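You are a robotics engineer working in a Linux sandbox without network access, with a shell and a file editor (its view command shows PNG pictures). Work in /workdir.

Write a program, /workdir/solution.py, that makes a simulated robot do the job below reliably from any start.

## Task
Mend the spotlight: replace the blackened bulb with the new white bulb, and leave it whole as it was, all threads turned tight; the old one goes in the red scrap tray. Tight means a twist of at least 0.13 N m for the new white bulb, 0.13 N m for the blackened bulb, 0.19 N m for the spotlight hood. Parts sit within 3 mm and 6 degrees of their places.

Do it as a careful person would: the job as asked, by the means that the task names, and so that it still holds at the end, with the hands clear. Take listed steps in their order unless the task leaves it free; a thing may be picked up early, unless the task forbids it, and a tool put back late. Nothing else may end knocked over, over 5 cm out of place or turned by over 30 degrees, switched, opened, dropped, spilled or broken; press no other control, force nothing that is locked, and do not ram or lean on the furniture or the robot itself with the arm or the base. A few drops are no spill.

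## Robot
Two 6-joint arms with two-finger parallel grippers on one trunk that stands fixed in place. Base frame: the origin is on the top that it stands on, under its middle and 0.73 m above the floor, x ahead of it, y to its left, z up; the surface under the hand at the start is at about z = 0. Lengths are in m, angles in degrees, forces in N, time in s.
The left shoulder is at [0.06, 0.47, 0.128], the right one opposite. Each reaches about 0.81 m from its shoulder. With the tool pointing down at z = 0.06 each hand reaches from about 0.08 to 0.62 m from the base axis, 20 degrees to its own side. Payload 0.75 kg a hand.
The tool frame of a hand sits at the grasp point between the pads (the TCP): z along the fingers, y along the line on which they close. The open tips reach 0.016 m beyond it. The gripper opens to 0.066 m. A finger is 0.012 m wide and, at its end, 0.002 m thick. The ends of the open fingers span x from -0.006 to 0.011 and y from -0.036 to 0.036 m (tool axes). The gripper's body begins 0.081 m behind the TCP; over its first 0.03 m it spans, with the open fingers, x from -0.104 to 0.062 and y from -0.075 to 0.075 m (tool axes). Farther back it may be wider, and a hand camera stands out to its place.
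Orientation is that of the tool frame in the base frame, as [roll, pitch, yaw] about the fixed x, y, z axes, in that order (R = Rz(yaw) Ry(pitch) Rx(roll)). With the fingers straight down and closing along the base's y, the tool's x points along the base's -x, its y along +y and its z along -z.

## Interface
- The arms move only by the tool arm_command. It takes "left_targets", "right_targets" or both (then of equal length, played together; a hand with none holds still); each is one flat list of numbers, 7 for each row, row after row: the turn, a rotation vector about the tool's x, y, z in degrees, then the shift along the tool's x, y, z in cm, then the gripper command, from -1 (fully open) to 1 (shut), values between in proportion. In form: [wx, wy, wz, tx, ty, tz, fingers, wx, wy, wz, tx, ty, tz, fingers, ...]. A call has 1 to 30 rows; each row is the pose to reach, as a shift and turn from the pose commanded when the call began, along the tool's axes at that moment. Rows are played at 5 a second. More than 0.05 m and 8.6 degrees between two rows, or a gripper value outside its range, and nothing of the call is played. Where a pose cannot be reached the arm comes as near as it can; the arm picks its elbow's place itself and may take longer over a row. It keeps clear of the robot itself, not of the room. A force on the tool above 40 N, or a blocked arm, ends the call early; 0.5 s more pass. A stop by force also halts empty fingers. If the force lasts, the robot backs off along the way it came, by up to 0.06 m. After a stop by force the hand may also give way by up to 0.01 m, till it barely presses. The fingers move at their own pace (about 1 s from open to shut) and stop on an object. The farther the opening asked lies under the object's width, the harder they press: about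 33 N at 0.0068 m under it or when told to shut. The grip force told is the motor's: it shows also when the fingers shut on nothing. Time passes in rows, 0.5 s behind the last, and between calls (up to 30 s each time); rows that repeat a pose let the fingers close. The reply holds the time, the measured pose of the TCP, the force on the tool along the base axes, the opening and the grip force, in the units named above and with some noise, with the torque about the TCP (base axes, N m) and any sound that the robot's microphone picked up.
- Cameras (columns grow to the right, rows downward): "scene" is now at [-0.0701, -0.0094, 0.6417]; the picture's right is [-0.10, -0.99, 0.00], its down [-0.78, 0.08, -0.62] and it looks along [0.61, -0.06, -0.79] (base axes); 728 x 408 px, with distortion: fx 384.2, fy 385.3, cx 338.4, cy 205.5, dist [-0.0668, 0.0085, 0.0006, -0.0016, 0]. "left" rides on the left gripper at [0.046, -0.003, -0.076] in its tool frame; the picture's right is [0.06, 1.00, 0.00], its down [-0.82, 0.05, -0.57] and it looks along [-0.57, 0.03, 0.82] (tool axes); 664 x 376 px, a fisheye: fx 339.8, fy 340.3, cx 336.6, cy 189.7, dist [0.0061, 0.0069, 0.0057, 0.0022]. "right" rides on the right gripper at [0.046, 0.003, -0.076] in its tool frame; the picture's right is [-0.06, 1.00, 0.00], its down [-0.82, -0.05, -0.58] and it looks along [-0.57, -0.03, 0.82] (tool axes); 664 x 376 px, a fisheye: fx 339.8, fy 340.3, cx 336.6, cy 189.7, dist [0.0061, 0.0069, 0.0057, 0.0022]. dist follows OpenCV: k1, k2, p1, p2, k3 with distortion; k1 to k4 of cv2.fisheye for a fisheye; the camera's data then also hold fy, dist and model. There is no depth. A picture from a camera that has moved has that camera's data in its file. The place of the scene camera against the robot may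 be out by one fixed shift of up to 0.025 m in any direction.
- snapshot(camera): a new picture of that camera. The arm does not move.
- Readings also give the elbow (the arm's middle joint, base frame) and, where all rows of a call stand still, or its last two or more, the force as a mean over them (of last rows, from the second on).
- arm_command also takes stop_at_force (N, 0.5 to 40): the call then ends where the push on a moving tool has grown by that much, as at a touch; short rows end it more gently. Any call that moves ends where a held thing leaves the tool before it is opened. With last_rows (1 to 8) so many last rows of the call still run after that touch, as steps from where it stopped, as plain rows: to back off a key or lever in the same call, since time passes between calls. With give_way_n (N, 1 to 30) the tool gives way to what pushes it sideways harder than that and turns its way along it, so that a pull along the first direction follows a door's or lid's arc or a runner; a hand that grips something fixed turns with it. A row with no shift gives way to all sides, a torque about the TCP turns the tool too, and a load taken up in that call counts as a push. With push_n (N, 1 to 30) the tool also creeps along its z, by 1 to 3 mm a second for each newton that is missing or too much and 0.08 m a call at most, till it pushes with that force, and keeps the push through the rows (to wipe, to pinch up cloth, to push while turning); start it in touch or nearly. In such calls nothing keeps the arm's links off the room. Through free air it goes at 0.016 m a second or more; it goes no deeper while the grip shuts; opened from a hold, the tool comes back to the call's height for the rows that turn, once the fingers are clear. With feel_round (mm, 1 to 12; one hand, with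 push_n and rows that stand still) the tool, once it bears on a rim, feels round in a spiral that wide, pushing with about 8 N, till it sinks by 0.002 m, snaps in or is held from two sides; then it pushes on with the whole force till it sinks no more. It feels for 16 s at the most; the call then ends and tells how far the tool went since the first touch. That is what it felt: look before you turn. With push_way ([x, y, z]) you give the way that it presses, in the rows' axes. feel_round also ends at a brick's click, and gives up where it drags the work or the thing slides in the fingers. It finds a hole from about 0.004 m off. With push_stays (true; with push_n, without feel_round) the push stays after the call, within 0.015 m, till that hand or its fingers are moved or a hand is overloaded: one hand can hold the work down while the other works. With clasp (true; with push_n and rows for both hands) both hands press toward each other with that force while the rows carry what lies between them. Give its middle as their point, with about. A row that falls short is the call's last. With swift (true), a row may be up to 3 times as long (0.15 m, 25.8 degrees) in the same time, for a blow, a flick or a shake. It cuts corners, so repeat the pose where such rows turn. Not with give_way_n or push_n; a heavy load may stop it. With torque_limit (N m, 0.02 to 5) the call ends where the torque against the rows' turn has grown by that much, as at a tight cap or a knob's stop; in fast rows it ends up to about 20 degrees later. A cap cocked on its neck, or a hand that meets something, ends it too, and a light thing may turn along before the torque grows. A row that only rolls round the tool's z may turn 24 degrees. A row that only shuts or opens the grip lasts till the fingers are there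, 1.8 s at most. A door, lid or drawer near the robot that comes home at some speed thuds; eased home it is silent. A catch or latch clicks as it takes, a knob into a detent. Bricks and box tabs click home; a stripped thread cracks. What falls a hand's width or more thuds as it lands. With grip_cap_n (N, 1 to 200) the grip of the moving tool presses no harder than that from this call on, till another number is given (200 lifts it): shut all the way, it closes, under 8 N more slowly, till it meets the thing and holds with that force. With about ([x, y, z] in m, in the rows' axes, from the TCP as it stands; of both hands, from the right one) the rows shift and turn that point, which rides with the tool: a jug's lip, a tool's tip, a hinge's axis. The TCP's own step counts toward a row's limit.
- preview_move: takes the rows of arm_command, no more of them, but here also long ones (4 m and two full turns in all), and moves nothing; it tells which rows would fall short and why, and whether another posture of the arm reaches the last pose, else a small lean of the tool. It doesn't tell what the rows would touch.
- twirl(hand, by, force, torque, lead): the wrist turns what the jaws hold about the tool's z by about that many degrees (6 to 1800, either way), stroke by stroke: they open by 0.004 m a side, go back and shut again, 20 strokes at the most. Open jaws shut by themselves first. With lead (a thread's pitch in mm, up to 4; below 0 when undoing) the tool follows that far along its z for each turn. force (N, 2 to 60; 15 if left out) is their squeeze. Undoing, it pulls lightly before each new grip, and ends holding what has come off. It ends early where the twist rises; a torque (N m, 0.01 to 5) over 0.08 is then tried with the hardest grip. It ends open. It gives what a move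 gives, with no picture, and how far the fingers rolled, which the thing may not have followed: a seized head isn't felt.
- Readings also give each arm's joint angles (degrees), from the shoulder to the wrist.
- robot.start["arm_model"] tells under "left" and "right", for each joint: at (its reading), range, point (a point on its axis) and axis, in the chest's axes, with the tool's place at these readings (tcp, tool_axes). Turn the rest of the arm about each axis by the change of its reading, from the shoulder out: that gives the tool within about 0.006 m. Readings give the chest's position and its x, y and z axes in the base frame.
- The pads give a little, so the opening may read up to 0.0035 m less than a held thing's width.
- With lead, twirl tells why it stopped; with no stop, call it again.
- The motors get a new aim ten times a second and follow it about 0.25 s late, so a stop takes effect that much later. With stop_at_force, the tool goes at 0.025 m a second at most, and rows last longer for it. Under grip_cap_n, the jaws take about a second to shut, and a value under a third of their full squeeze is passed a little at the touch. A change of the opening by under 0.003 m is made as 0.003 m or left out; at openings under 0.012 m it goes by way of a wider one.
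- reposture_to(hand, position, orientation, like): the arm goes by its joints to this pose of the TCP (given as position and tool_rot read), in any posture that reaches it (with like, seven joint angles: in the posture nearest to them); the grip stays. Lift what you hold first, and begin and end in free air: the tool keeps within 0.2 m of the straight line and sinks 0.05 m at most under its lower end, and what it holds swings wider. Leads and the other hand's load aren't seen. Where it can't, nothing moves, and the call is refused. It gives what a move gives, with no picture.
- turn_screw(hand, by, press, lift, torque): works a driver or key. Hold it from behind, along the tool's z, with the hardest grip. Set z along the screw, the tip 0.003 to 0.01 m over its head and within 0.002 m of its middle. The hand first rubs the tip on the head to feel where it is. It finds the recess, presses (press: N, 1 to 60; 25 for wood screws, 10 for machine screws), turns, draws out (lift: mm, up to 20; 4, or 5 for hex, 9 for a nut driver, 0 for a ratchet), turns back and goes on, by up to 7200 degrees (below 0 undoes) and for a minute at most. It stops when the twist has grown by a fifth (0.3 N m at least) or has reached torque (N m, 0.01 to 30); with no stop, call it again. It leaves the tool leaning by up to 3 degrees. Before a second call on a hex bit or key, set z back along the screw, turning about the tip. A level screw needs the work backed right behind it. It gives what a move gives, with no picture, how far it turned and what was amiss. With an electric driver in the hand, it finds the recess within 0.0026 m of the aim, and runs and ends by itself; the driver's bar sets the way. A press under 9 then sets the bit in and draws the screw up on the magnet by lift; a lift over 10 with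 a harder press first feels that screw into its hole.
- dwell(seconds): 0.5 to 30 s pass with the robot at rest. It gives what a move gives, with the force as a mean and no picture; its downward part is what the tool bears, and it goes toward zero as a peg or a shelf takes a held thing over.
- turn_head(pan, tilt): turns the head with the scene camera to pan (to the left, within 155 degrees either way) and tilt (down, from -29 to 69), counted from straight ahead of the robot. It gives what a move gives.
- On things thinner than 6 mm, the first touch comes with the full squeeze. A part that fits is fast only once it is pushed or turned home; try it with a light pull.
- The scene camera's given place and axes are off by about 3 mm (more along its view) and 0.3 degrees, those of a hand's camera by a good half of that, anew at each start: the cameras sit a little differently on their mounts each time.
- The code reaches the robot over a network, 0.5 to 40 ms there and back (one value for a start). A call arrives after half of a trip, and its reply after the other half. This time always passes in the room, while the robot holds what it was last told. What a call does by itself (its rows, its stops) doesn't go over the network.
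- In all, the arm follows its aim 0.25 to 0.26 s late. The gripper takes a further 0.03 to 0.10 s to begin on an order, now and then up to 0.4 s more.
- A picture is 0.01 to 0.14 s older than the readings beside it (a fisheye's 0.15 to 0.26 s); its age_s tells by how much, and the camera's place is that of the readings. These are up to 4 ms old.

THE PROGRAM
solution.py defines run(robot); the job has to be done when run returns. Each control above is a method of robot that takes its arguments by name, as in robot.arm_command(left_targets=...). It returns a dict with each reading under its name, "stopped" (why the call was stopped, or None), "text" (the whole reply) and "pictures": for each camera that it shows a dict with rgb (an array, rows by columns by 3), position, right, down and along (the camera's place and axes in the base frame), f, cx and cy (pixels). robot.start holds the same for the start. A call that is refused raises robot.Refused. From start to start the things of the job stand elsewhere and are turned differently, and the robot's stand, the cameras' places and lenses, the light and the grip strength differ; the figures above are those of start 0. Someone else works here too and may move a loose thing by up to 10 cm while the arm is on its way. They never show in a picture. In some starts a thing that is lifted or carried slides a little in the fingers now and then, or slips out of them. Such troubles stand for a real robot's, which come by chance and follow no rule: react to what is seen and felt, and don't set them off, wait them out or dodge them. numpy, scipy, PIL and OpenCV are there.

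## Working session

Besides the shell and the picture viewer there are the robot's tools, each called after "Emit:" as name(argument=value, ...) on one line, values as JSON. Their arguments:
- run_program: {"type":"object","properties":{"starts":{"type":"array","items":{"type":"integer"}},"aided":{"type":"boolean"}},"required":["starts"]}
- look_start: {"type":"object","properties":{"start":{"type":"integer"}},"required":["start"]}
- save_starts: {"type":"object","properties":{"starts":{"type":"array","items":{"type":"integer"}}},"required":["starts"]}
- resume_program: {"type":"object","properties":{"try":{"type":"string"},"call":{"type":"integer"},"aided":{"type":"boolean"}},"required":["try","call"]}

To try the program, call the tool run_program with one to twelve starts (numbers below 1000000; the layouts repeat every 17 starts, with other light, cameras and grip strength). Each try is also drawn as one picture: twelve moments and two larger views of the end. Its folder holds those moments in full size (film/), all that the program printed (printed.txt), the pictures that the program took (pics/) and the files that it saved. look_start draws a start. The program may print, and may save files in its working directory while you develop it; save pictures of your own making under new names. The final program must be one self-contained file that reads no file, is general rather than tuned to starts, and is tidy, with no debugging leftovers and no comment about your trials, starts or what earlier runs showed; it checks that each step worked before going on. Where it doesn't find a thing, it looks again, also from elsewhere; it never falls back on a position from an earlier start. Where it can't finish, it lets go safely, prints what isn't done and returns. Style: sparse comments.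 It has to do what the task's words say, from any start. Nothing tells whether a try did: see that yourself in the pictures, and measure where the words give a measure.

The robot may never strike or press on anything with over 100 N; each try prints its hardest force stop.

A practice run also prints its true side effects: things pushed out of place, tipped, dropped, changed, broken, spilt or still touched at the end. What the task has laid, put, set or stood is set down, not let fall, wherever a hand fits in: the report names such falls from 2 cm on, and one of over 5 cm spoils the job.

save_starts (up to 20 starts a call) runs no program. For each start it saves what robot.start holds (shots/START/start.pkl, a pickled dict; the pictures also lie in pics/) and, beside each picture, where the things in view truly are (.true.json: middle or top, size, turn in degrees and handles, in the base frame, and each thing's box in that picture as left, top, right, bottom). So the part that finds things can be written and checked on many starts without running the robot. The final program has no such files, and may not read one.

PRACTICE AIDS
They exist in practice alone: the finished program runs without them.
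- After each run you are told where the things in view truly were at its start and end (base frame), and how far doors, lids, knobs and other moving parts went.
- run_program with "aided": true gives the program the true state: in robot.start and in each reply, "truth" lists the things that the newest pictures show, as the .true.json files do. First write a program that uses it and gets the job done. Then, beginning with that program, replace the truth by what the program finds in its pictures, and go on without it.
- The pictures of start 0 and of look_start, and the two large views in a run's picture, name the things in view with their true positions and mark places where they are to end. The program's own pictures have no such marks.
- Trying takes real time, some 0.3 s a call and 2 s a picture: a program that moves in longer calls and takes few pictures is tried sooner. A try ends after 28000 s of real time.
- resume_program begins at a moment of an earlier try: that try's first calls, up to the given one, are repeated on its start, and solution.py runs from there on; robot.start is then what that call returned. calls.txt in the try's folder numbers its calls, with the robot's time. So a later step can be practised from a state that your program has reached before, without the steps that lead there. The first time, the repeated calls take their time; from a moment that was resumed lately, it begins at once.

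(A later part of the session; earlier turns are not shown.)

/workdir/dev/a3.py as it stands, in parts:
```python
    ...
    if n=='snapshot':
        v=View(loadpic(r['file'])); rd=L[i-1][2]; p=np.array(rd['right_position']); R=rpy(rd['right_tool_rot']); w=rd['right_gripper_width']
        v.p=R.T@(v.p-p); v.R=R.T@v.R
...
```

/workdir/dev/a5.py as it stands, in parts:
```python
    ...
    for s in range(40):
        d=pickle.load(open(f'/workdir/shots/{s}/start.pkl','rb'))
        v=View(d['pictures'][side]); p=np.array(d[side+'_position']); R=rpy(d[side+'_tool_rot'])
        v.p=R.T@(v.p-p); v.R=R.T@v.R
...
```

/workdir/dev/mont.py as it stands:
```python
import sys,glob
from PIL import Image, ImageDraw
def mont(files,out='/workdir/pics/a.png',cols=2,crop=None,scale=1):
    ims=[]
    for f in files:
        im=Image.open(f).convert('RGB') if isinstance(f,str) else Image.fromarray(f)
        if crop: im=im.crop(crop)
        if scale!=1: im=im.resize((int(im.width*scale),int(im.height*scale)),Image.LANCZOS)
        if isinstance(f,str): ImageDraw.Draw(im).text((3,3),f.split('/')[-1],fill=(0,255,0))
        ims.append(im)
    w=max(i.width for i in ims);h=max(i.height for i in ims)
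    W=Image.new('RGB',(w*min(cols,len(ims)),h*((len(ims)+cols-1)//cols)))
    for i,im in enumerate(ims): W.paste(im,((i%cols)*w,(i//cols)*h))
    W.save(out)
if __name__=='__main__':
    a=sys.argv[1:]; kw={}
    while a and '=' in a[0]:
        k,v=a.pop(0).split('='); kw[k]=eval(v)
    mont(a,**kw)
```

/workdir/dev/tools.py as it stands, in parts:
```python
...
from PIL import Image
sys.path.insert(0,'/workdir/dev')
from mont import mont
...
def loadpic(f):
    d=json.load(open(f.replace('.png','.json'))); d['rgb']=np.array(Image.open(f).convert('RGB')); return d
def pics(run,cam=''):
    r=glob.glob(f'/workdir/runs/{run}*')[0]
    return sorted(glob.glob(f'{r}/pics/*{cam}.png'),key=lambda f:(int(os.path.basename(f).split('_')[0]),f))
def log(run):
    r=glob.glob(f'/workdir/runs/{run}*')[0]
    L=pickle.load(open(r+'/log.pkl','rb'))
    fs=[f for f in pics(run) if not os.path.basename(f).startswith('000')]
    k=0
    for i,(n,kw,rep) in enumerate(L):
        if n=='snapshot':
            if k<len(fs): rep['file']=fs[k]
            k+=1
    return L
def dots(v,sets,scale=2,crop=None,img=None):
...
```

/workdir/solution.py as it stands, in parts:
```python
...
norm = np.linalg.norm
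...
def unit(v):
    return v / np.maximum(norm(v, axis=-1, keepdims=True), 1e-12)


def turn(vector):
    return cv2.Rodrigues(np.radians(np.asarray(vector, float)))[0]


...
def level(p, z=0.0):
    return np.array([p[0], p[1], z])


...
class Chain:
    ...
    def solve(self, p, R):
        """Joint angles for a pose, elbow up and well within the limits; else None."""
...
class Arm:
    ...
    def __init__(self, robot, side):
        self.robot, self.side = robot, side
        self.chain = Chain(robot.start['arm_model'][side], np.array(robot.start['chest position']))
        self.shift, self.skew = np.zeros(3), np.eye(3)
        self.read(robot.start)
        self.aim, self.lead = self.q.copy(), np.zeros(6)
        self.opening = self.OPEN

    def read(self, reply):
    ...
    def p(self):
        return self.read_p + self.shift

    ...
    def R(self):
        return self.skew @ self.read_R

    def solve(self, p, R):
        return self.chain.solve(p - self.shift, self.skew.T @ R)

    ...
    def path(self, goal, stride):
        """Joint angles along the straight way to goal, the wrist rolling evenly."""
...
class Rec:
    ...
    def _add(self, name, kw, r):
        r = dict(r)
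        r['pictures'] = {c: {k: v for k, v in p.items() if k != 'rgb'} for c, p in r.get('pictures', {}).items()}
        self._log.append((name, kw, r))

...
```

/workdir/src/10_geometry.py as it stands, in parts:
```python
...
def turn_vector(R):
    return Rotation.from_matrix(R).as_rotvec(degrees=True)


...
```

View /workdir/pics/a.png

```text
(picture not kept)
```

```bash
cd /workdir
cat > src/20_view.py <<'E'


class View:
    """One picture with its camera. R holds the picture's right, down and along as columns."""

    def __init__(self, picture):
        self.rgb = np.ascontiguousarray(picture['rgb'])
        self.p = np.array(picture['position'], float)
        self.R = Rotation.from_matrix(np.array([picture['right'], picture['down'], picture['along']]).T).as_matrix()
        self.f = np.array([picture['f'], picture.get('fy', picture['f'])])
        self.c = np.array([picture['cx'], picture['cy']])
        self.dist = np.r_[picture.get('dist', []), np.zeros(5)]
        self.fisheye = picture.get('model') == 'fisheye'
        self.tone = cv2.GaussianBlur(self.rgb @ np.float32([0.7, 0.3, 0]), (0, 0), 0.8)
        self.clear = np.zeros(self.tone.shape, np.float32)
        self.clear[3:-3, 3:-3] = 1

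    def pixels(self, local):
        x, y, z = np.moveaxis(local, -1, 0)
        k = self.dist
        if self.fisheye:
            r = np.maximum(np.hypot(x, y), 1e-12)
            a = np.arctan2(r, z)
            gain = a * np.polyval([k[3], k[2], k[1], k[0], 1], a * a) / r
            u, v = x * gain, y * gain
        else:
            x, y = x / np.maximum(z, 1e-3), y / np.maximum(z, 1e-3)
            s = x * x + y * y
            gain = np.polyval([k[4], k[1], k[0], 1], s)
            u = x * gain + 2 * k[2] * x * y + k[3] * (s + 2 * x * x)
            v = y * gain + 2 * k[3] * x * y + k[2] * (s + 2 * y * y)
        return np.stack([u, v], -1) * self.f + self.c

    def project(self, points):
        return self.pixels((np.asarray(points) - self.p) @ self.R)

    def rays(self, uv):
        uv = np.asarray(uv, float)
        flat = (uv - self.c) / self.f
        for _ in range(10):
            r = norm(flat, axis=-1, keepdims=True)
            parts = (unit(flat) * np.sin(r), np.cos(r)) if self.fisheye else (flat, np.ones_like(r))
            local = np.concatenate(parts, -1)
            flat = flat + (uv - self.pixels(local)) / self.f
        return unit(local) @ self.R.T

    def on_level(self, uv, z):
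        rays = self.rays(uv)
        return self.p + rays * (z - self.p[2]) / rays[..., 2:]

    def blank(self, points, margin=3):
        """Leave out the part of the picture that the hull of these points covers."""
        hull = cv2.convexHull(self.project(points).round().astype(np.int32))
        cv2.fillConvexPoly(self.clear, hull, 0)
        cv2.polylines(self.clear, [hull], True, 0, 2 * margin)

    def edge_offsets(self, uv, normal, sign, reach):
        """How far along each normal the best edge of that sign lies, and whether there is one."""
        steps = np.arange(-reach - 1, reach + 1.01, 0.25)
        line = uv[:, None] + steps[:, None] * normal[:, None]
        beside = normal[:, None, ::-1] * [1, -1]
        profile = np.mean([sample(self.tone, line + k * beside, cv2.INTER_CUBIC) for k in (-1, 0, 1)], 0)
        slope, steps = signed(profile[:, 4:] - profile[:, :-4], sign[:, None]), steps[3:-3]
        peaks = slope[:, 1:-1] * ((slope[:, 1:-1] >= slope[:, 2:]) & (slope[:, 1:-1] >= slope[:, :-2]))
        best = (np.sqrt(np.maximum(peaks - 2, 0)) * np.exp(-0.5 * (steps / reach) ** 2)).argmax(1)
        return steps[best], peaks[np.arange(len(best)), best] > 3


def sample(image, uv, how=cv2.INTER_LINEAR):
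    flat = np.float32(uv).reshape(-1, uv.shape[-2], 2)
    return cv2.remap(image, flat, None, how, borderMode=cv2.BORDER_REPLICATE).reshape(uv.shape[:-1] + image.shape[2:])


def signed(slope, sign):
    return np.where(sign == 0, np.abs(slope), slope * sign)


class Pose(namedtuple('Pose', 'p R')):
    def __matmul__(self, other):
        return Pose(self.at(other.p), self.R @ other.R)

    def at(self, local):
        return np.asarray(local) @ self.R.T + self.p

    def local(self, points):
        return (np.asarray(points) - self.p) @ self.R

    def inverse(self):
        return Pose(-self.p @ self.R, self.R.T)

    def shifted(self, by):
        return Pose(self.p + by, self.R)

    def turned(self, R, about):
        return Pose(about + R @ (self.p - about), R @ self.R)

    @property
    def axis(self):
        return self.R[:, 2]


def edges(points, along, across, sign):
    """Rows of point, direction of the edge, direction across it, and the sign of the step in brightness."""
    return np.hstack([*np.broadcast_arrays(points, along, across), np.broadcast_to(np.c_[sign], (len(points), 1))])


def circle(count):
    a = np.linspace(0, 2 * np.pi, count, endpoint=False)
    return np.c_[np.cos(a), np.sin(a), 0 * a]


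def ring(radius, z, sign, count=48, centre=(0, 0), across=None):
    out = circle(count)
    return edges(level(centre, z) + radius * out, np.cross(Z, out), out if across is None else across, sign)


def line(a, b, across, sign, count=24):
    a, b = np.array(a, float), np.array(b, float)
    return edges(a + np.linspace(0.05, 0.95, count)[:, None] * (b - a), unit(b - a), across, sign)


class Shape:
    """A thing's visible edges, and the profile (radius, z) that is turned about its z axis."""

    def __init__(self, profile, marks, outline=None):
        self.profile, self.marks, self.outline = np.array(profile, float), np.vstack(marks), outline
        self.height = self.profile[-1, 1]

    def hides(self, points, eye):
        along = points[:, None] + unit(eye - points)[:, None] * np.geomspace(0.002, 0.2, 40)[:, None]
        radius = np.interp(along[..., 2], self.profile[:, 1], self.profile[:, 0], 0, 0)
        return (norm(along[..., :2], axis=-1) < radius - 0.0003).any(1)

    def contour(self, eye):
        """Where the turned surface grazes the line of sight."""
        run = np.diff(self.profile, axis=0)
        slants = np.arctan2(-run[:, 0], run[:, 1])
        rows = []
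        for start, step, slant, onward, sign in zip(self.profile, run, slants, np.r_[slants[1:], 1.5], self.outline):
            if sign is not None:
                rows += [(*(start + unit(step) * s), slant, sign) for s in np.arange(0.0005, norm(step), 0.001)]
                rows += [(*(start + step), a, sign) for a in np.arange(slant, onward, 0.06)]
        r, z, slant, sign = np.array(rows).T
        cosine = (r - np.tan(slant) * (eye[2] - z)) / max(norm(eye[:2]), 1e-9)
        r, z, slant, sign, cosine = (np.tile(v[np.abs(cosine) < 1], 2) for v in (r, z, slant, sign, cosine))
        a = np.arctan2(eye[1], eye[0]) + np.arccos(cosine) * np.repeat([1, -1], len(r) // 2)
        points = np.c_[r * np.cos(a), r * np.sin(a), z]
        normals = np.c_[np.cos(slant) * np.cos(a), np.cos(slant) * np.sin(a), np.sin(slant)]
        return edges(points, unit(np.cross(normals, eye - points)), normals, sign)

    def seen_from(self, eye):
        found = np.vstack([self.marks, self.contour(eye)]) if self.outline else self.marks
        return found[~self.hides(found[:, :3], eye)]

    def hull(self):
        return np.vstack([circle(24) * r + Z * z for r, z in self.profile])


def trace(view, shape, pose):
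    """A shape's edges in a picture: points in space, pixels, normals in the picture and signs."""
    found = shape.seen_from(pose.local(view.p))
    points = pose.at(found[:, :3])
    uv = view.project(points)
    along, across = (view.project(points + 1e-4 * found[:, i:i + 3] @ pose.R.T) - uv for i in (3, 6))
    normal = unit(along[:, ::-1] * [1, -1])
    normal[(normal * across).sum(1) < 0] *= -1
    return points, uv, normal, found[:, 9]


def refine(view, shape, guess, slack, reaches=(6, 4, 3, 2, 2)):
    """Lay a shape's edges on the picture's. slack is how far (m, degrees) the guess may be out.

    Gives the pose and the share of the edges that were found."""
    pose, total = guess, np.zeros(6)
    prior = np.diag(np.r_[np.ones(3) * slack[0], np.ones(3) * np.radians(slack[1])] ** -2.0)
    for reach in reaches:
        points, uv, normal, sign = trace(view, shape, pose)
        shown = sample(view.clear, uv) > 0.5
        offset, good = view.edge_offsets(uv, normal, sign, reach)
        good &= shown & (sample(view.clear, uv + offset[:, None] * normal) > 0.5)
        if good.sum() < 12:
            return guess, 0.0
        pivot = pose.at(Z * shape.height)
        pull = np.stack([((view.project(points + 1e-5 * e) - uv) * normal).sum(1) for e in (X, Y, Z)], 1) / 1e-5
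        J = np.hstack([pull, np.cross(points - pivot, pull)])[good]
        step, offset = np.zeros(6), offset[good]
        for scale in reach * np.array([1, 0.6, 0.4, 0.25, 0.25, 0.25]):
            weighted = J.T / (scale ** 2 + (offset - J @ step) ** 2) / 8
            step = np.linalg.solve(weighted @ J + prior, weighted @ offset - prior @ total)
        total += step
        pose = pose.turned(turn(np.degrees(step[3:])), pivot).shifted(step[:3])
    return pose, (np.abs(offset - J @ step) < 1).sum() / max(shown.sum(), 0.3 * len(shown))


def sweep(view, shape, guesses, span, count=3):
    """Slide each guess over the level within span; gives the places where the edges agree best."""
    scale = view.f[0] / norm(guesses[0].at(Z * shape.height) - view.p)
    blur = float(np.clip(span * scale / 14, 1.2, 5))
    soft = cv2.GaussianBlur(np.log(view.tone + 30), (0, 0), blur)
    slope = np.dstack(np.gradient(soft)[::-1]) * blur * view.clear[..., None]
    slope /= norm(slope, axis=-1, keepdims=True) + 0.06
    ticks = np.arange(-span, span + 1e-9, 1.3 * blur / scale)
    shifts = np.stack(np.meshgrid(ticks, ticks, [0.0]), -1).reshape(-1, 3)
    ranked = []
    for guess in guesses:
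        points, _, normal, sign = (v[::2] for v in trace(view, shape, guess))
        seen = sample(slope, view.project(points + shifts[:, None]))
        stray = np.abs((seen * normal[:, ::-1] * [1, -1]).sum(-1))
        score = (signed((seen * normal).sum(-1), sign) - stray).mean(1)
        peaks = score == ndimage.maximum_filter(score.reshape(len(ticks), -1), 5).ravel()
        ranked += [(score[i], guess.shifted(shifts[i])) for i in np.flatnonzero(peaks)]
    return [pose for _, pose in sorted(ranked, key=lambda entry: -entry[0])[:count]]


def locate(view, shape, guesses, span, slack, reaches=(8, 6, 4, 3, 2, 2), count=4):
    fits = [refine(view, shape, seed, slack, reaches) for seed in sweep(view, shape, guesses, span, count)]
    return max(fits, key=lambda fit: fit[1])
E
cat > dev/lib.py <<'E'
import sys; sys.path.insert(0,'/workdir/dev')
from tools import *
import time
for _f in sorted(glob.glob('/workdir/src/*.py')): exec(compile(open(_f).read(),_f,'exec'))
from scipy.optimize import least_squares
LAY=pickle.load(open('/workdir/dev/layouts.pkl','rb'))
def rpy(a): return Rotation.from_euler('xyz',a,degrees=True).as_matrix()
def shots(run):
    """views of a run with .side,.tool(read pose),.width,.truth,.call"""
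    d=f'/workdir/runs/{run}'
    if not os.path.isdir(d): d=glob.glob(d+'*')[0]
    L=pickle.load(open(d+'/log.pkl','rb'))
    fs=sorted([f for f in glob.glob(d+'/pics/*.png') if not os.path.basename(f).startswith('000')],key=lambda f:int(os.path.basename(f).split('_')[0]))
    out=[];last=L[0][2];k=0
    for i,(n,kw,r) in enumerate(L):
        if n=='snapshot':
            if k>=len(fs): break
            v=View(loadpic(fs[k])); v.file=fs[k]; k+=1; s=v.side=kw['camera']; v.call=i; v.truth={t['name']:t for t in r.get('truth',[])}; v.notes=r.get('notes',[]); v.reply=last
            if s!='scene': v.tool=Pose(np.array(last[s+'_position']),rpy(last[s+'_tool_rot'])); v.width=last[s+'_gripper_width']
            out.append(v)
        elif 'left_position' in r: last=r
    return out
def show(v,items,scale=2,crop=None):
    sets=[]
    good=[];bad=[]
    for shape,pose in items:
        P,uv,n,s=trace(v,shape,pose); o,g=v.edge_offsets(uv,n,s,2); vis=sample(v.clear,uv)>.5; g&=np.abs(o)<1
        good+=list(uv[vis&g]); bad+=list(uv[vis&~g])
    img=(v.rgb*(0.7+0.3*v.clear[...,None])+[0,0,40]*(1-v.clear[...,None])).astype(np.uint8)
    return dots(v,[bad,good],scale,crop,img)
E
cat > dev/b1.py <<'E'
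from lib import *
# finger outline: tip corners A (+x), B (-x); far points C (outer back edge), D (inner -x edge)
def fingers(d):
    ax,bx,z,cx,cy,dx,ay,az=d
    m=[]
    for s in (1,-1):
        f=lambda x,y,z:(x,s*(0.033+y),z)
        m+=[line(f(ax,ay,az),f(cx,cy,-0.015),X,1,16), line(f(ax-.001,0,z),f(bx+.001,0,z),Z,1,12), line(f(bx,0,z),f(dx,0,-0.015),-X,1,16)]
    return Shape([(0,0),(0,0.01)],m)
d=np.array([.0093,-.0009,.0155,.012,.012,-.0075,.0015,.0155])
V=[]
for s in range(40):
    st=pickle.load(open(f'/workdir/shots/{s}/start.pkl','rb'))
    for side in ('left','right'):
        v=View(st['pictures'][side]); T=Pose(np.array(st[side+'_position']),rpy(st[side+'_tool_rot'])).inverse()@Pose(v.p,v.R); v.p,v.R=T; v.pose=Pose(np.zeros(3),np.eye(3)); V.append(v)
for it,reach in enumerate((14,8,4,2)):
    S=fingers(d); obs=[]
    for v in V:
        if it==0: v.pose=sweep(v,S,[v.pose],0.005,1)[0]
        v.pose,v.sc=refine(v,S,v.pose,(0.003,0.02),(reach,reach))
        P,uv,n,sg=trace(v,S,v.pose); o,g=v.edge_offsets(uv,n,sg,reach); obs.append((uv+o[:,None]*n,n,g))
    def res(z):
        M=fingers(d+z/1000).marks[:,:3]; out=[];ts=[]
        for v,(q,n,g) in zip(V,obs):
            P=v.pose.at(M); uv=v.project(P); r=((uv-q)*n).sum(1)
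            J=np.stack([((v.project(P+1e-5*e)-uv)*n).sum(1) for e in np.eye(3)],1)/1e-5
            if not hasattr(v,'w') or len(z)==0 or not z.any(): v.w=g/np.sqrt(1+(r/(reach/3))**2)
            t=np.linalg.lstsq(J*v.w[:,None],-r*v.w,rcond=None)[0]; out.append((r+J@t)*v.w); ts.append(v.pose.p+t)
        return np.r_[np.concatenate(out),np.mean(ts,0)*1e5,z*.3]
    r=least_squares(res,np.zeros(8),diff_step=None,x_scale=1,max_nfev=6); d=d+r.x/1000
    print((d*1000).round(2),np.median(np.abs(r.fun)),np.percentile([v.sc for v in V],[0,10,50]))
T=np.array([v.pose.p for v in V])*1000; print(T[::2].mean(0),T[1::2].mean(0),T.std(0),np.abs(T).max(0))
mont([show(v,[(fingers(d),refine(v,fingers(d),v.pose,(.003,.3))[0])],crop=(100,60,570,280)) for v in V[:4]])
E
cd dev && time python3 b1.py
```

```text
[ 6.41 -1.24 15.68 15.   13.38 -6.64  5.17 19.03] 0.21275226772379952 [0.2727 0.3295 0.483 ]
[ 7.56 -1.26 15.71 14.52 16.25 -6.55  3.36 17.94] 0.20739112521862668 [0.6477 0.9091 0.9886]
[ 7.88 -1.26 15.7  14.43 16.53 -6.54  2.5  17.64] 0.23258647662593313 [0.625  0.9205 0.9886]
[ 7.94 -1.27 15.69 14.48 16.35 -6.54  2.27 17.6 ] 0.22174017436285764 [0.6477 0.9193 0.9886]
[-0.0598 -0.3311  0.1804] [ 0.0602 -0.3804 -0.2067] [1.4494 1.1718 1.8444] [3.6153 2.9223 4.5416]
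real	0m6.191s
user	0m7.581s
sys	0m0.468s
```

View /workdir/pics/a.png

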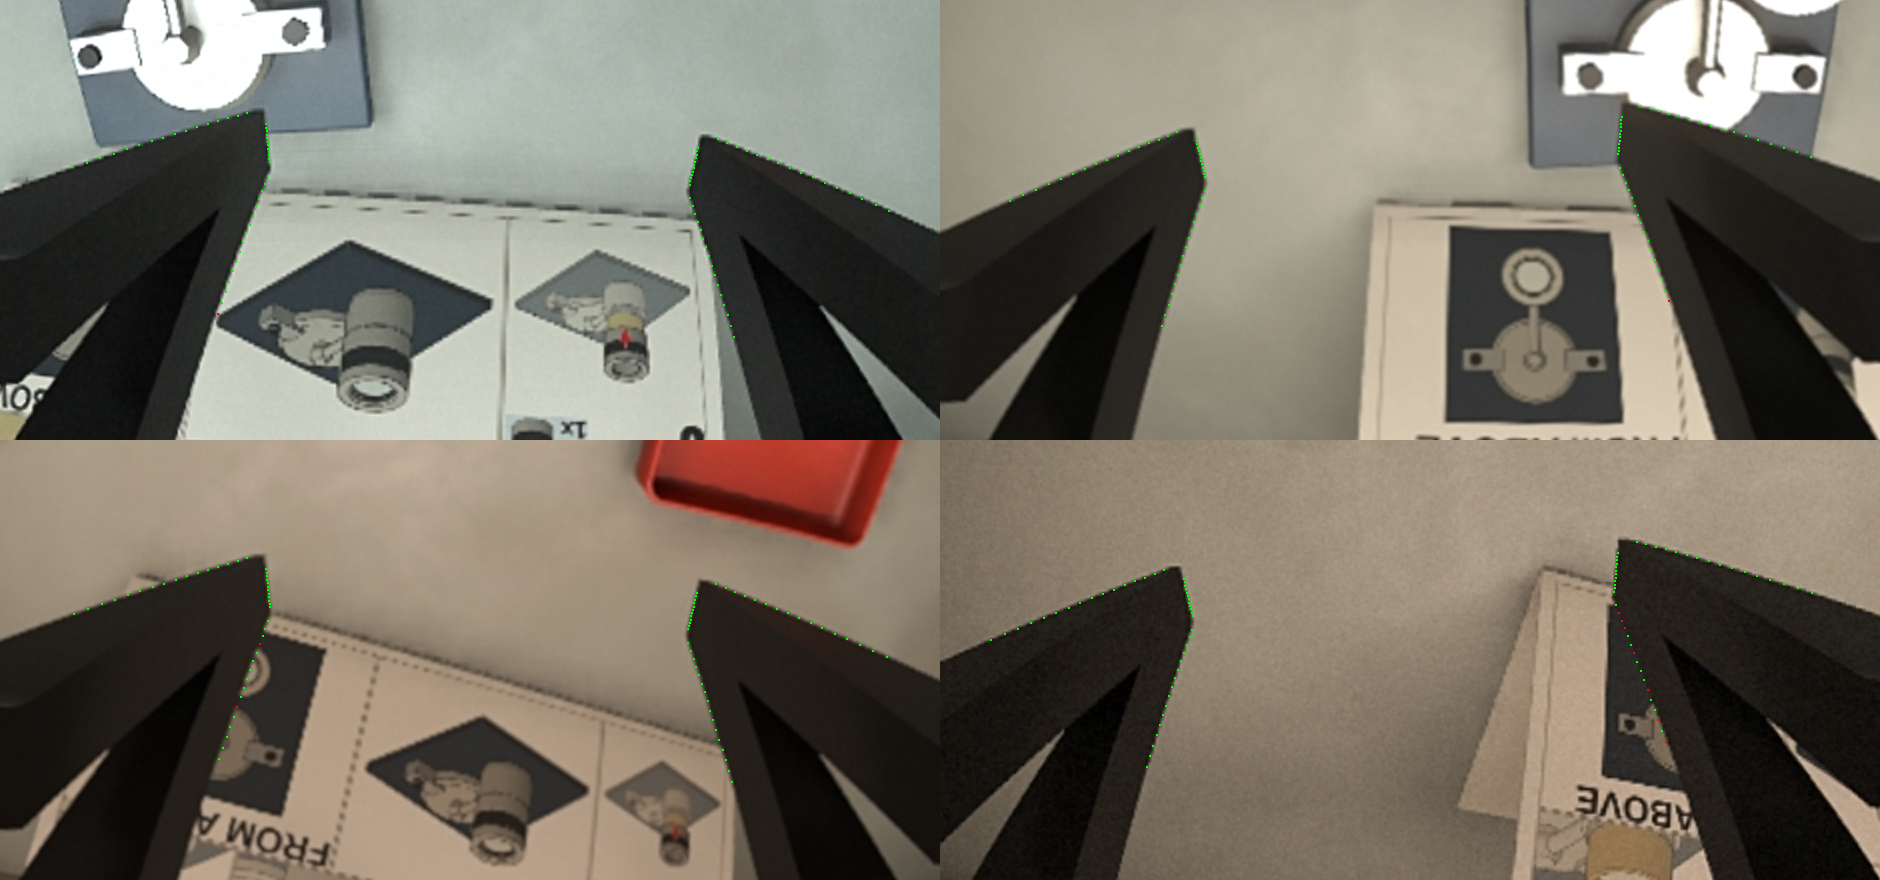

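```bash
cd /workdir && cat > src/30_shapes.py <<'E'


def finger_edges(side):
    def at(x, y, z):
        return x, side * (0.033 + y), z
    return np.vstack([line(at(0.0079, 0.0023, 0.0176), at(0.0145, 0.0163, -0.015), X, 1, 16),
                      line(at(0.007, 0, 0.0157), at(-0.0003, 0, 0.0157), Z, 1, 12),
                      line(at(-0.0013, 0, 0.0157), at(-0.0065, 0, -0.015), -X, 1, 16)])


def finger_hull(side, opening):
    tip = np.array([[0.0085, 0, 0.016], [0.0085, 0.003, 0.016], [-0.0013, 0, 0.016], [-0.0013, 0.003, 0.016]])
    root = np.array([[0.026, 0, -0.07], [0.026, 0.04, -0.07], [-0.017, 0, -0.07], [-0.017, 0.04, -0.07]])
    points = np.linspace(tip, root, 12).reshape(-1, 3)
    return (points + Y * opening / 2) * [1, side, 1]


FINGERS = Shape([(0, 0), (0, 0.01)], [finger_edges(1), finger_edges(-1)])
E
cat >> dev/lib.py <<'E'
ID=Pose(np.zeros(3),np.eye(3))
def mount_of(v):
    w=copy.copy(v); w.p,w.R=v.tool.inverse()@Pose(v.p,v.R)
    f,sc=locate(w,FINGERS,[ID],0.006,(0.003,0.2))
    return f.inverse()@Pose(w.p,w.R)
def start_mounts(s):
    st=pickle.load(open(f'/workdir/shots/{s}/start.pkl','rb')); M={}
    for side in ('left','right'):
        v=View(st['pictures'][side]); v.tool=Pose(np.array(st[side+'_position']),rpy(st[side+'_tool_rot'])); M[side]=mount_of(v)
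    return M
def prep(V,M=None):
    M=M or {}
    for v in V:
        if v.side=='scene': continue
        if v.side not in M: M[v.side]=mount_of(v)
        v.p,v.R=v.tool@M[v.side]
        for s in (1,-1): v.blank(v.tool.at(finger_hull(s,v.width)))
    return V
def bundle(make,d,V,reaches=(4,3,2,2),slack=(0.02,5),free=None,prior=.05):
    """refine shape dimensions d (dict, mm) over views having .pose"""
    d=dict(d); free=free or list(d)
    for reach in reaches:
        S=make({k:x/1000 for k,x in d.items()}); A=np.eye(len(free))*prior; b=np.zeros(len(free)); rs=[]
        Sk=[make({k:(x+0.01*(k==f))/1000 for k,x in d.items()}) for f in free]
        for v in V:
            v.pose,v.sc=refine(v,S,v.pose,slack,(reach,reach))
            P,uv,n,sg=trace(v,S,v.pose); o,g=v.edge_offsets(uv,n,sg,reach); g&=sample(v.clear,uv)>.5
            pull=np.stack([((v.project(P+1e-5*e)-uv)*n).sum(1) for e in np.eye(3)],1)/1e-5
            J=np.hstack([pull,np.cross(P-v.pose.p,pull)]); eye=v.pose.local(v.p); K=[]
            for s2 in Sk:
                E2=np.vstack([s2.marks,s2.contour(eye)]) if s2.outline else s2.marks
                Q=v.pose.at(E2[:,:3]); j=norm(Q[None]-P[:,None],axis=2).argmin(1)
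                K.append(np.clip(((v.project(Q[j])-uv)*n).sum(1)/0.01,-8,8)*(norm(Q[j]-P,axis=1)<3e-4))
            w=g/np.sqrt(1+(o/(reach/3))**2); K=np.array(K).T*w[:,None]; J=J*w[:,None]
            K=K-J@np.linalg.lstsq(J,K,rcond=1e-6)[0]; A+=K.T@K; b+=K.T@(o*w); rs+=list(o[g])
        z=np.linalg.solve(A,b)
        for f,x in zip(free,z): d[f]+=x
    sd=np.sqrt(np.diag(np.linalg.inv(A)))
    print({k:(round(d[k],2),round(float(s),2)) for k,s in zip(free,sd)}.__repr__().replace('np.float64',''),'res',np.median(np.abs(rs)),'share',np.percentile([v.sc for v in V],[0,10,50]).round(2))
    return d
E
cat > dev/b2.py <<'E'
from lib import *
def make(d):
    x0,x1,h,z=d['px']-.095,d['px']+.095,d['ph'],.009
    m=[line((x0,h,z),(x1,h,z),Y,1,40),line((x0,-h,z),(x1,-h,z),-Y,1,40),line((x0,-h,z),(x0,h,z),-X,1,36),line((x1,-h,z),(x1,h,z),X,1,36)]
    m+=[ring(d['r1'],d['z1'],0),ring(d['r2'],d['z2'],0),ring(d['r3'],d['z3'],1),ring(d['r4'],d['z4'],-1)]
    m+=[ring(d['sr'],d['sz'],0,12,(d['sx'],s*d['sy'])) for s in (1,-1)]+[ring(d['fr'],d['fz'],0,40,(d['fx'],0))]
    return Shape([(.028,.01),(.028,.100),(0,.1001),(0,.11)],m)
d=dict(px=45,ph=80,r1=28.8,z1=111,r2=21.5,z2=111,r3=18.5,z3=108,r4=15.5,z4=105,sr=6.5,sz=34,sx=85,sy=62,fr=38,fz=20,fx=85)
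S=make({k:x/1000 for k,x in d.items()})
V=[]
for s in (1,3,4,7,8,9,11,12,14,15):
    T=LAY[s]; g=Pose(level(T['spotlight hood']['centre']),turn(Z*(T['swivel spotlight']['yaw']+90)))
    for v in prep(shots(f'015_start{s}'))[3:7]: v.guess=g; v.s=s; V.append(v)
T=LAY[0]; g=Pose(level(T['spotlight hood']['centre']),turn(Z*(T['swivel spotlight']['yaw']+90)))
for v in prep(shots('004'),start_mounts(0)):
    if v.side!='scene': v.guess=g; v.s=0; V.append(v)
t=time.time()
for v in V:
    gs=[v.guess.turned(turn([a,b,0]),v.guess.at(Z*.11)) for a in (-3,0,3) for b in (-3,0,3)]
    v.pose,v.sc=locate(v,S,gs,0.025,(0.02,5),(12,8,6,4,3,2))
print(time.time()-t,np.round([v.sc for v in V],2))
d=bundle(make,d,V,(6,5,4,3))
d=bundle(make,d,V,(3,2,2))
S=make({k:x/1000 for k,x in d.items()})
for v in V:
    C=v.guess@v.pose.inverse(); tp=C@v.tool
    print(v.s,v.side,round(v.sc,2),'dp',(1000*(tp.p-v.tool.p)).round(1),'dR',turn_vector(C.R).round(1))
mont([show(V[i],[(S,V[i].pose)],crop=(130,0,560,260)) for i in (0,5,22,42)])
E
cd dev && time python3 b2.py
```

```text
12.394930601119995 [0.6  0.55 0.55 0.57 0.63 0.55 0.55 0.57 0.67 0.57 0.53 0.6  0.62 0.55 0.56 0.56 0.6  0.51 0.53 0.52 0.63 0.53 0.53 0.56 0.62 0.55 0.49 0.55 0.64 0.55 0.57 0.52 0.65
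 0.57 0.55 0.54 0.65 0.54 0.62 0.55 0.53 0.5  0.59 0.57 0.55 0.59 0.49 0.57 0.53 0.47 0.56 0.62 0.58 0.51 0.56 0.52]
{'px': ((44.64), 0.1), 'ph': ((79.94), 0.03), 'r1': ((28.96), 0.04), 'z1': ((111.16), 0.12), 'r2': ((20.33), 0.03), 'z2': ((111.15), 0.12), 'r3': ((18.34), 0.02), 'z3': ((109.04), 0.13), 'r4': ((15.99), 0.02), 'z4': ((104.0), 0.13), 'sr': ((4.33), 0.04), 'sz': ((33.57), 0.22), 'sx': ((83.95), 0.13), 'sy': ((62.45), 0.1), 'fr': ((36.16), 0.04), 'fz': ((24.11), 0.16), 'fx': ((81.7), 0.09)} res 0.25 share [0.61 0.76 0.84]
{'px': ((44.65), 0.1), 'ph': ((79.95), 0.03), 'r1': ((28.97), 0.04), 'z1': ((111.12), 0.13), 'r2': ((20.35), 0.03), 'z2': ((111.09), 0.13), 'r3': ((18.34), 0.02), 'z3': ((109.06), 0.13), 'r4': ((16.02), 0.02), 'z4': ((103.9), 0.13), 'sr': ((4.14), 0.04), 'sz': ((32.94), 0.23), 'sx': ((84.31), 0.14), 'sy': ((62.89), 0.1), 'fr': ((36.16), 0.04), 'fz': ((24.05), 0.16), 'fx': ((81.73), 0.1)} res 0.25 share [0.62 0.77 0.85]
1 right 0.88 dp [ 9.1 -5.7 -2.7] dR [-2.7 -1.3  0.4]
1 right 0.85 dp [ 8.7 -5.4 -1.2] dR [-2.2 -1.3  0.5]
1 right 0.81 dp [ 9.5 -8.2 -4.8] dR [-3.4 -1.7 -0. ]
1 right 0.86 dp [ 9.4 -6.6 -2.8] dR [-2.6 -1.6  0.6]
3 right 0.88 dp [ 2.  -8.3 -0.8] dR [-0.6  3.7  0.7]
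3 right 0.85 dp [ 1.2 -8.1 -0.2] dR [-0.5  3.6  0.5]
3 right 0.83 dp [ 0.4 -9.  -1.3] dR [-0.9  3.5  0.5]
3 right 0.86 dp [ 1.5 -8.2  1.2] dR [-0.2  3.2  0.5]
4 left 0.92 dp [1.8 2.2 0.9] dR [0.1 1.4 3.2]
4 left 0.86 dp [1.1 2.1 2.7] dR [0.1 1.5 3.4]
4 left 0.86 dp [ 1.3  3.2 -0.2] dR [0.5 1.9 3.3]
4 left 0.88 dp [0.7 2.9 0.3] dR [0.1 1.8 3.3]
7 left 0.92 dp [-0.2  3.3  1.2] dR [ 0.4  2.1 -0.9]
7 left 0.84 dp [ 0.5  4.4 10.5] dR [-0.1  2.  -0.7]
7 left 0.84 dp [0.4 4.6 0.9] dR [ 0.3  2.1 -0.6]
7 left 0.85 dp [ 1.6  4.5 -0.8] dR [ 0.5  2.3 -0.4]
8 right 0.89 dp [ 7.3 -3.9 -2.3] dR [-3.3 -1.4  5.4]
8 right 0.82 dp [ 7.1 -4.2 -2.5] dR [-3.2 -1.4  5.6]
8 right 0.82 dp [ 6.9 -4.5 -1.7] dR [-2.9 -1.5  4.6]
8 right 0.81 dp [ 7.1 -4.5 -1.5] dR [-3.2 -1.5  5.6]
9 left 0.89 dp [ 0.6  1.5 -0.7] dR [0.5 1.5 0.6]
9 left 0.83 dp [ 0.5  1.6 -1.5] dR [0.7 1.4 0.8]
9 left 0.81 dp [1.2 1.5 1.1] dR [-0.1  1.5  0.6]
9 left 0.87 dp [ 0.2  2.9 -0.8] dR [0.2 1.3 1. ]
11 left 0.9 dp [ 5.4 -2.3 -3.6] dR [ 1.2 -3.5  0.3]
11 left 0.85 dp [ 4.6 -1.7 -2.4] dR [ 1.2 -3.4 -0.1]
11 left 0.8 dp [ 4.7 -1.1 -1.9] dR [ 1.5 -3.4 -0. ]
11 left 0.82 dp [ 5.4 -0.4 -2.4] dR [ 1.5 -3.   0. ]
12 right 0.88 dp [ 1.6 -5.  -5.2] dR [-2.2  1.2 -2.3]
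12 right 0.83 dp [ 1.7 -4.8 -3.2] dR [-1.8  1.2 -2.3]
12 right 0.86 dp [ 2.3 -6.9 -3.8] dR [-1.7  1.1 -2.4]
12 right 0.84 dp [ 1.9 -6.4 -4.1] dR [-1.7  1.6 -2.2]
14 right 0.91 dp [ 1.1 -2.7  0.1] dR [ 0.1  2.  -6.5]
14 right 0.86 dp [ 0.5 -2.8  1.8] dR [ 0.1  1.9 -6.6]
14 right 0.85 dp [ 0.  -3.6 -0.1] dR [-0.   2.1 -6.6]
14 right 0.85 dp [-0.1 -4.1  0.1] dR [-0.   2.  -6.5]
15 right 0.87 dp [-5.2 -0.3  2.7] dR [ 2.   4.6 -0.9]
15 right 0.81 dp [-5.  -0.7  2.1] dR [ 1.9  4.5 -1.3]
15 right 0.9 dp [-5.1 -0.2  1.2] dR [ 2.3  4.4 -0.8]
15 right 0.82 dp [-4.5 -1.8  0.8] dR [ 1.8  4.3 -1.2]
0 right 0.62 dp [ 5.  -1.  -5.1] dR [-1.2 -3.7  2.3]
0 right 0.62 dp [ 3.9 -1.1 -3.2] dR [-1.1 -3.6  2.5]
0 right 0.91 dp [ 3.3 -0.9 -1. ] dR [-1.6 -1.5  2.5]
0 right 0.87 dp [ 3.1 -0.6 -0.9] dR [-1.6 -1.4  2.5]
0 right 0.84 dp [ 2.9 -0.6 -1. ] dR [-1.6 -1.2  2.4]
0 right 0.79 dp [ 3.1 -0.5 -0.9] dR [-1.7 -1.1  2.7]
0 right 0.69 dp [ 0.2 -0.3 -3. ] dR [-1.7 -1.4  3. ]
0 right 0.8 dp [ 1.5 -1.1 -0.8] dR [-1.9 -1.2  2.3]
0 right 0.84 dp [ 3.  -0.7 -0.7] dR [-1.5 -1.2  2.5]
0 right 0.8 dp [ 3.2 -1.3 -0.8] dR [-1.8 -1.3  2.6]
0 right 0.9 dp [ 3.4 -0.9 -0.7] dR [-1.5 -1.3  2.6]
0 right 0.92 dp [ 3.5 -1.1 -1. ] dR [-1.6 -1.5  2.1]
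0 left 0.65 dp [-3.  -4.8 -4.3] dR [-1.7 -1.3 -1.3]
0 left 0.62 dp [-3.5 -4.9 -2. ] dR [-1.7 -1.3 -1.2]
0 left 0.79 dp [-4.  -6.1  0.5] dR [-2.2  0.6 -0.7]
0 left 0.75 dp [-1.8 -5.   4.1] dR [-2.1 -0.1  0.1]
real	1m5.695s
user	0m51.071s
sys	0m14.970s
```

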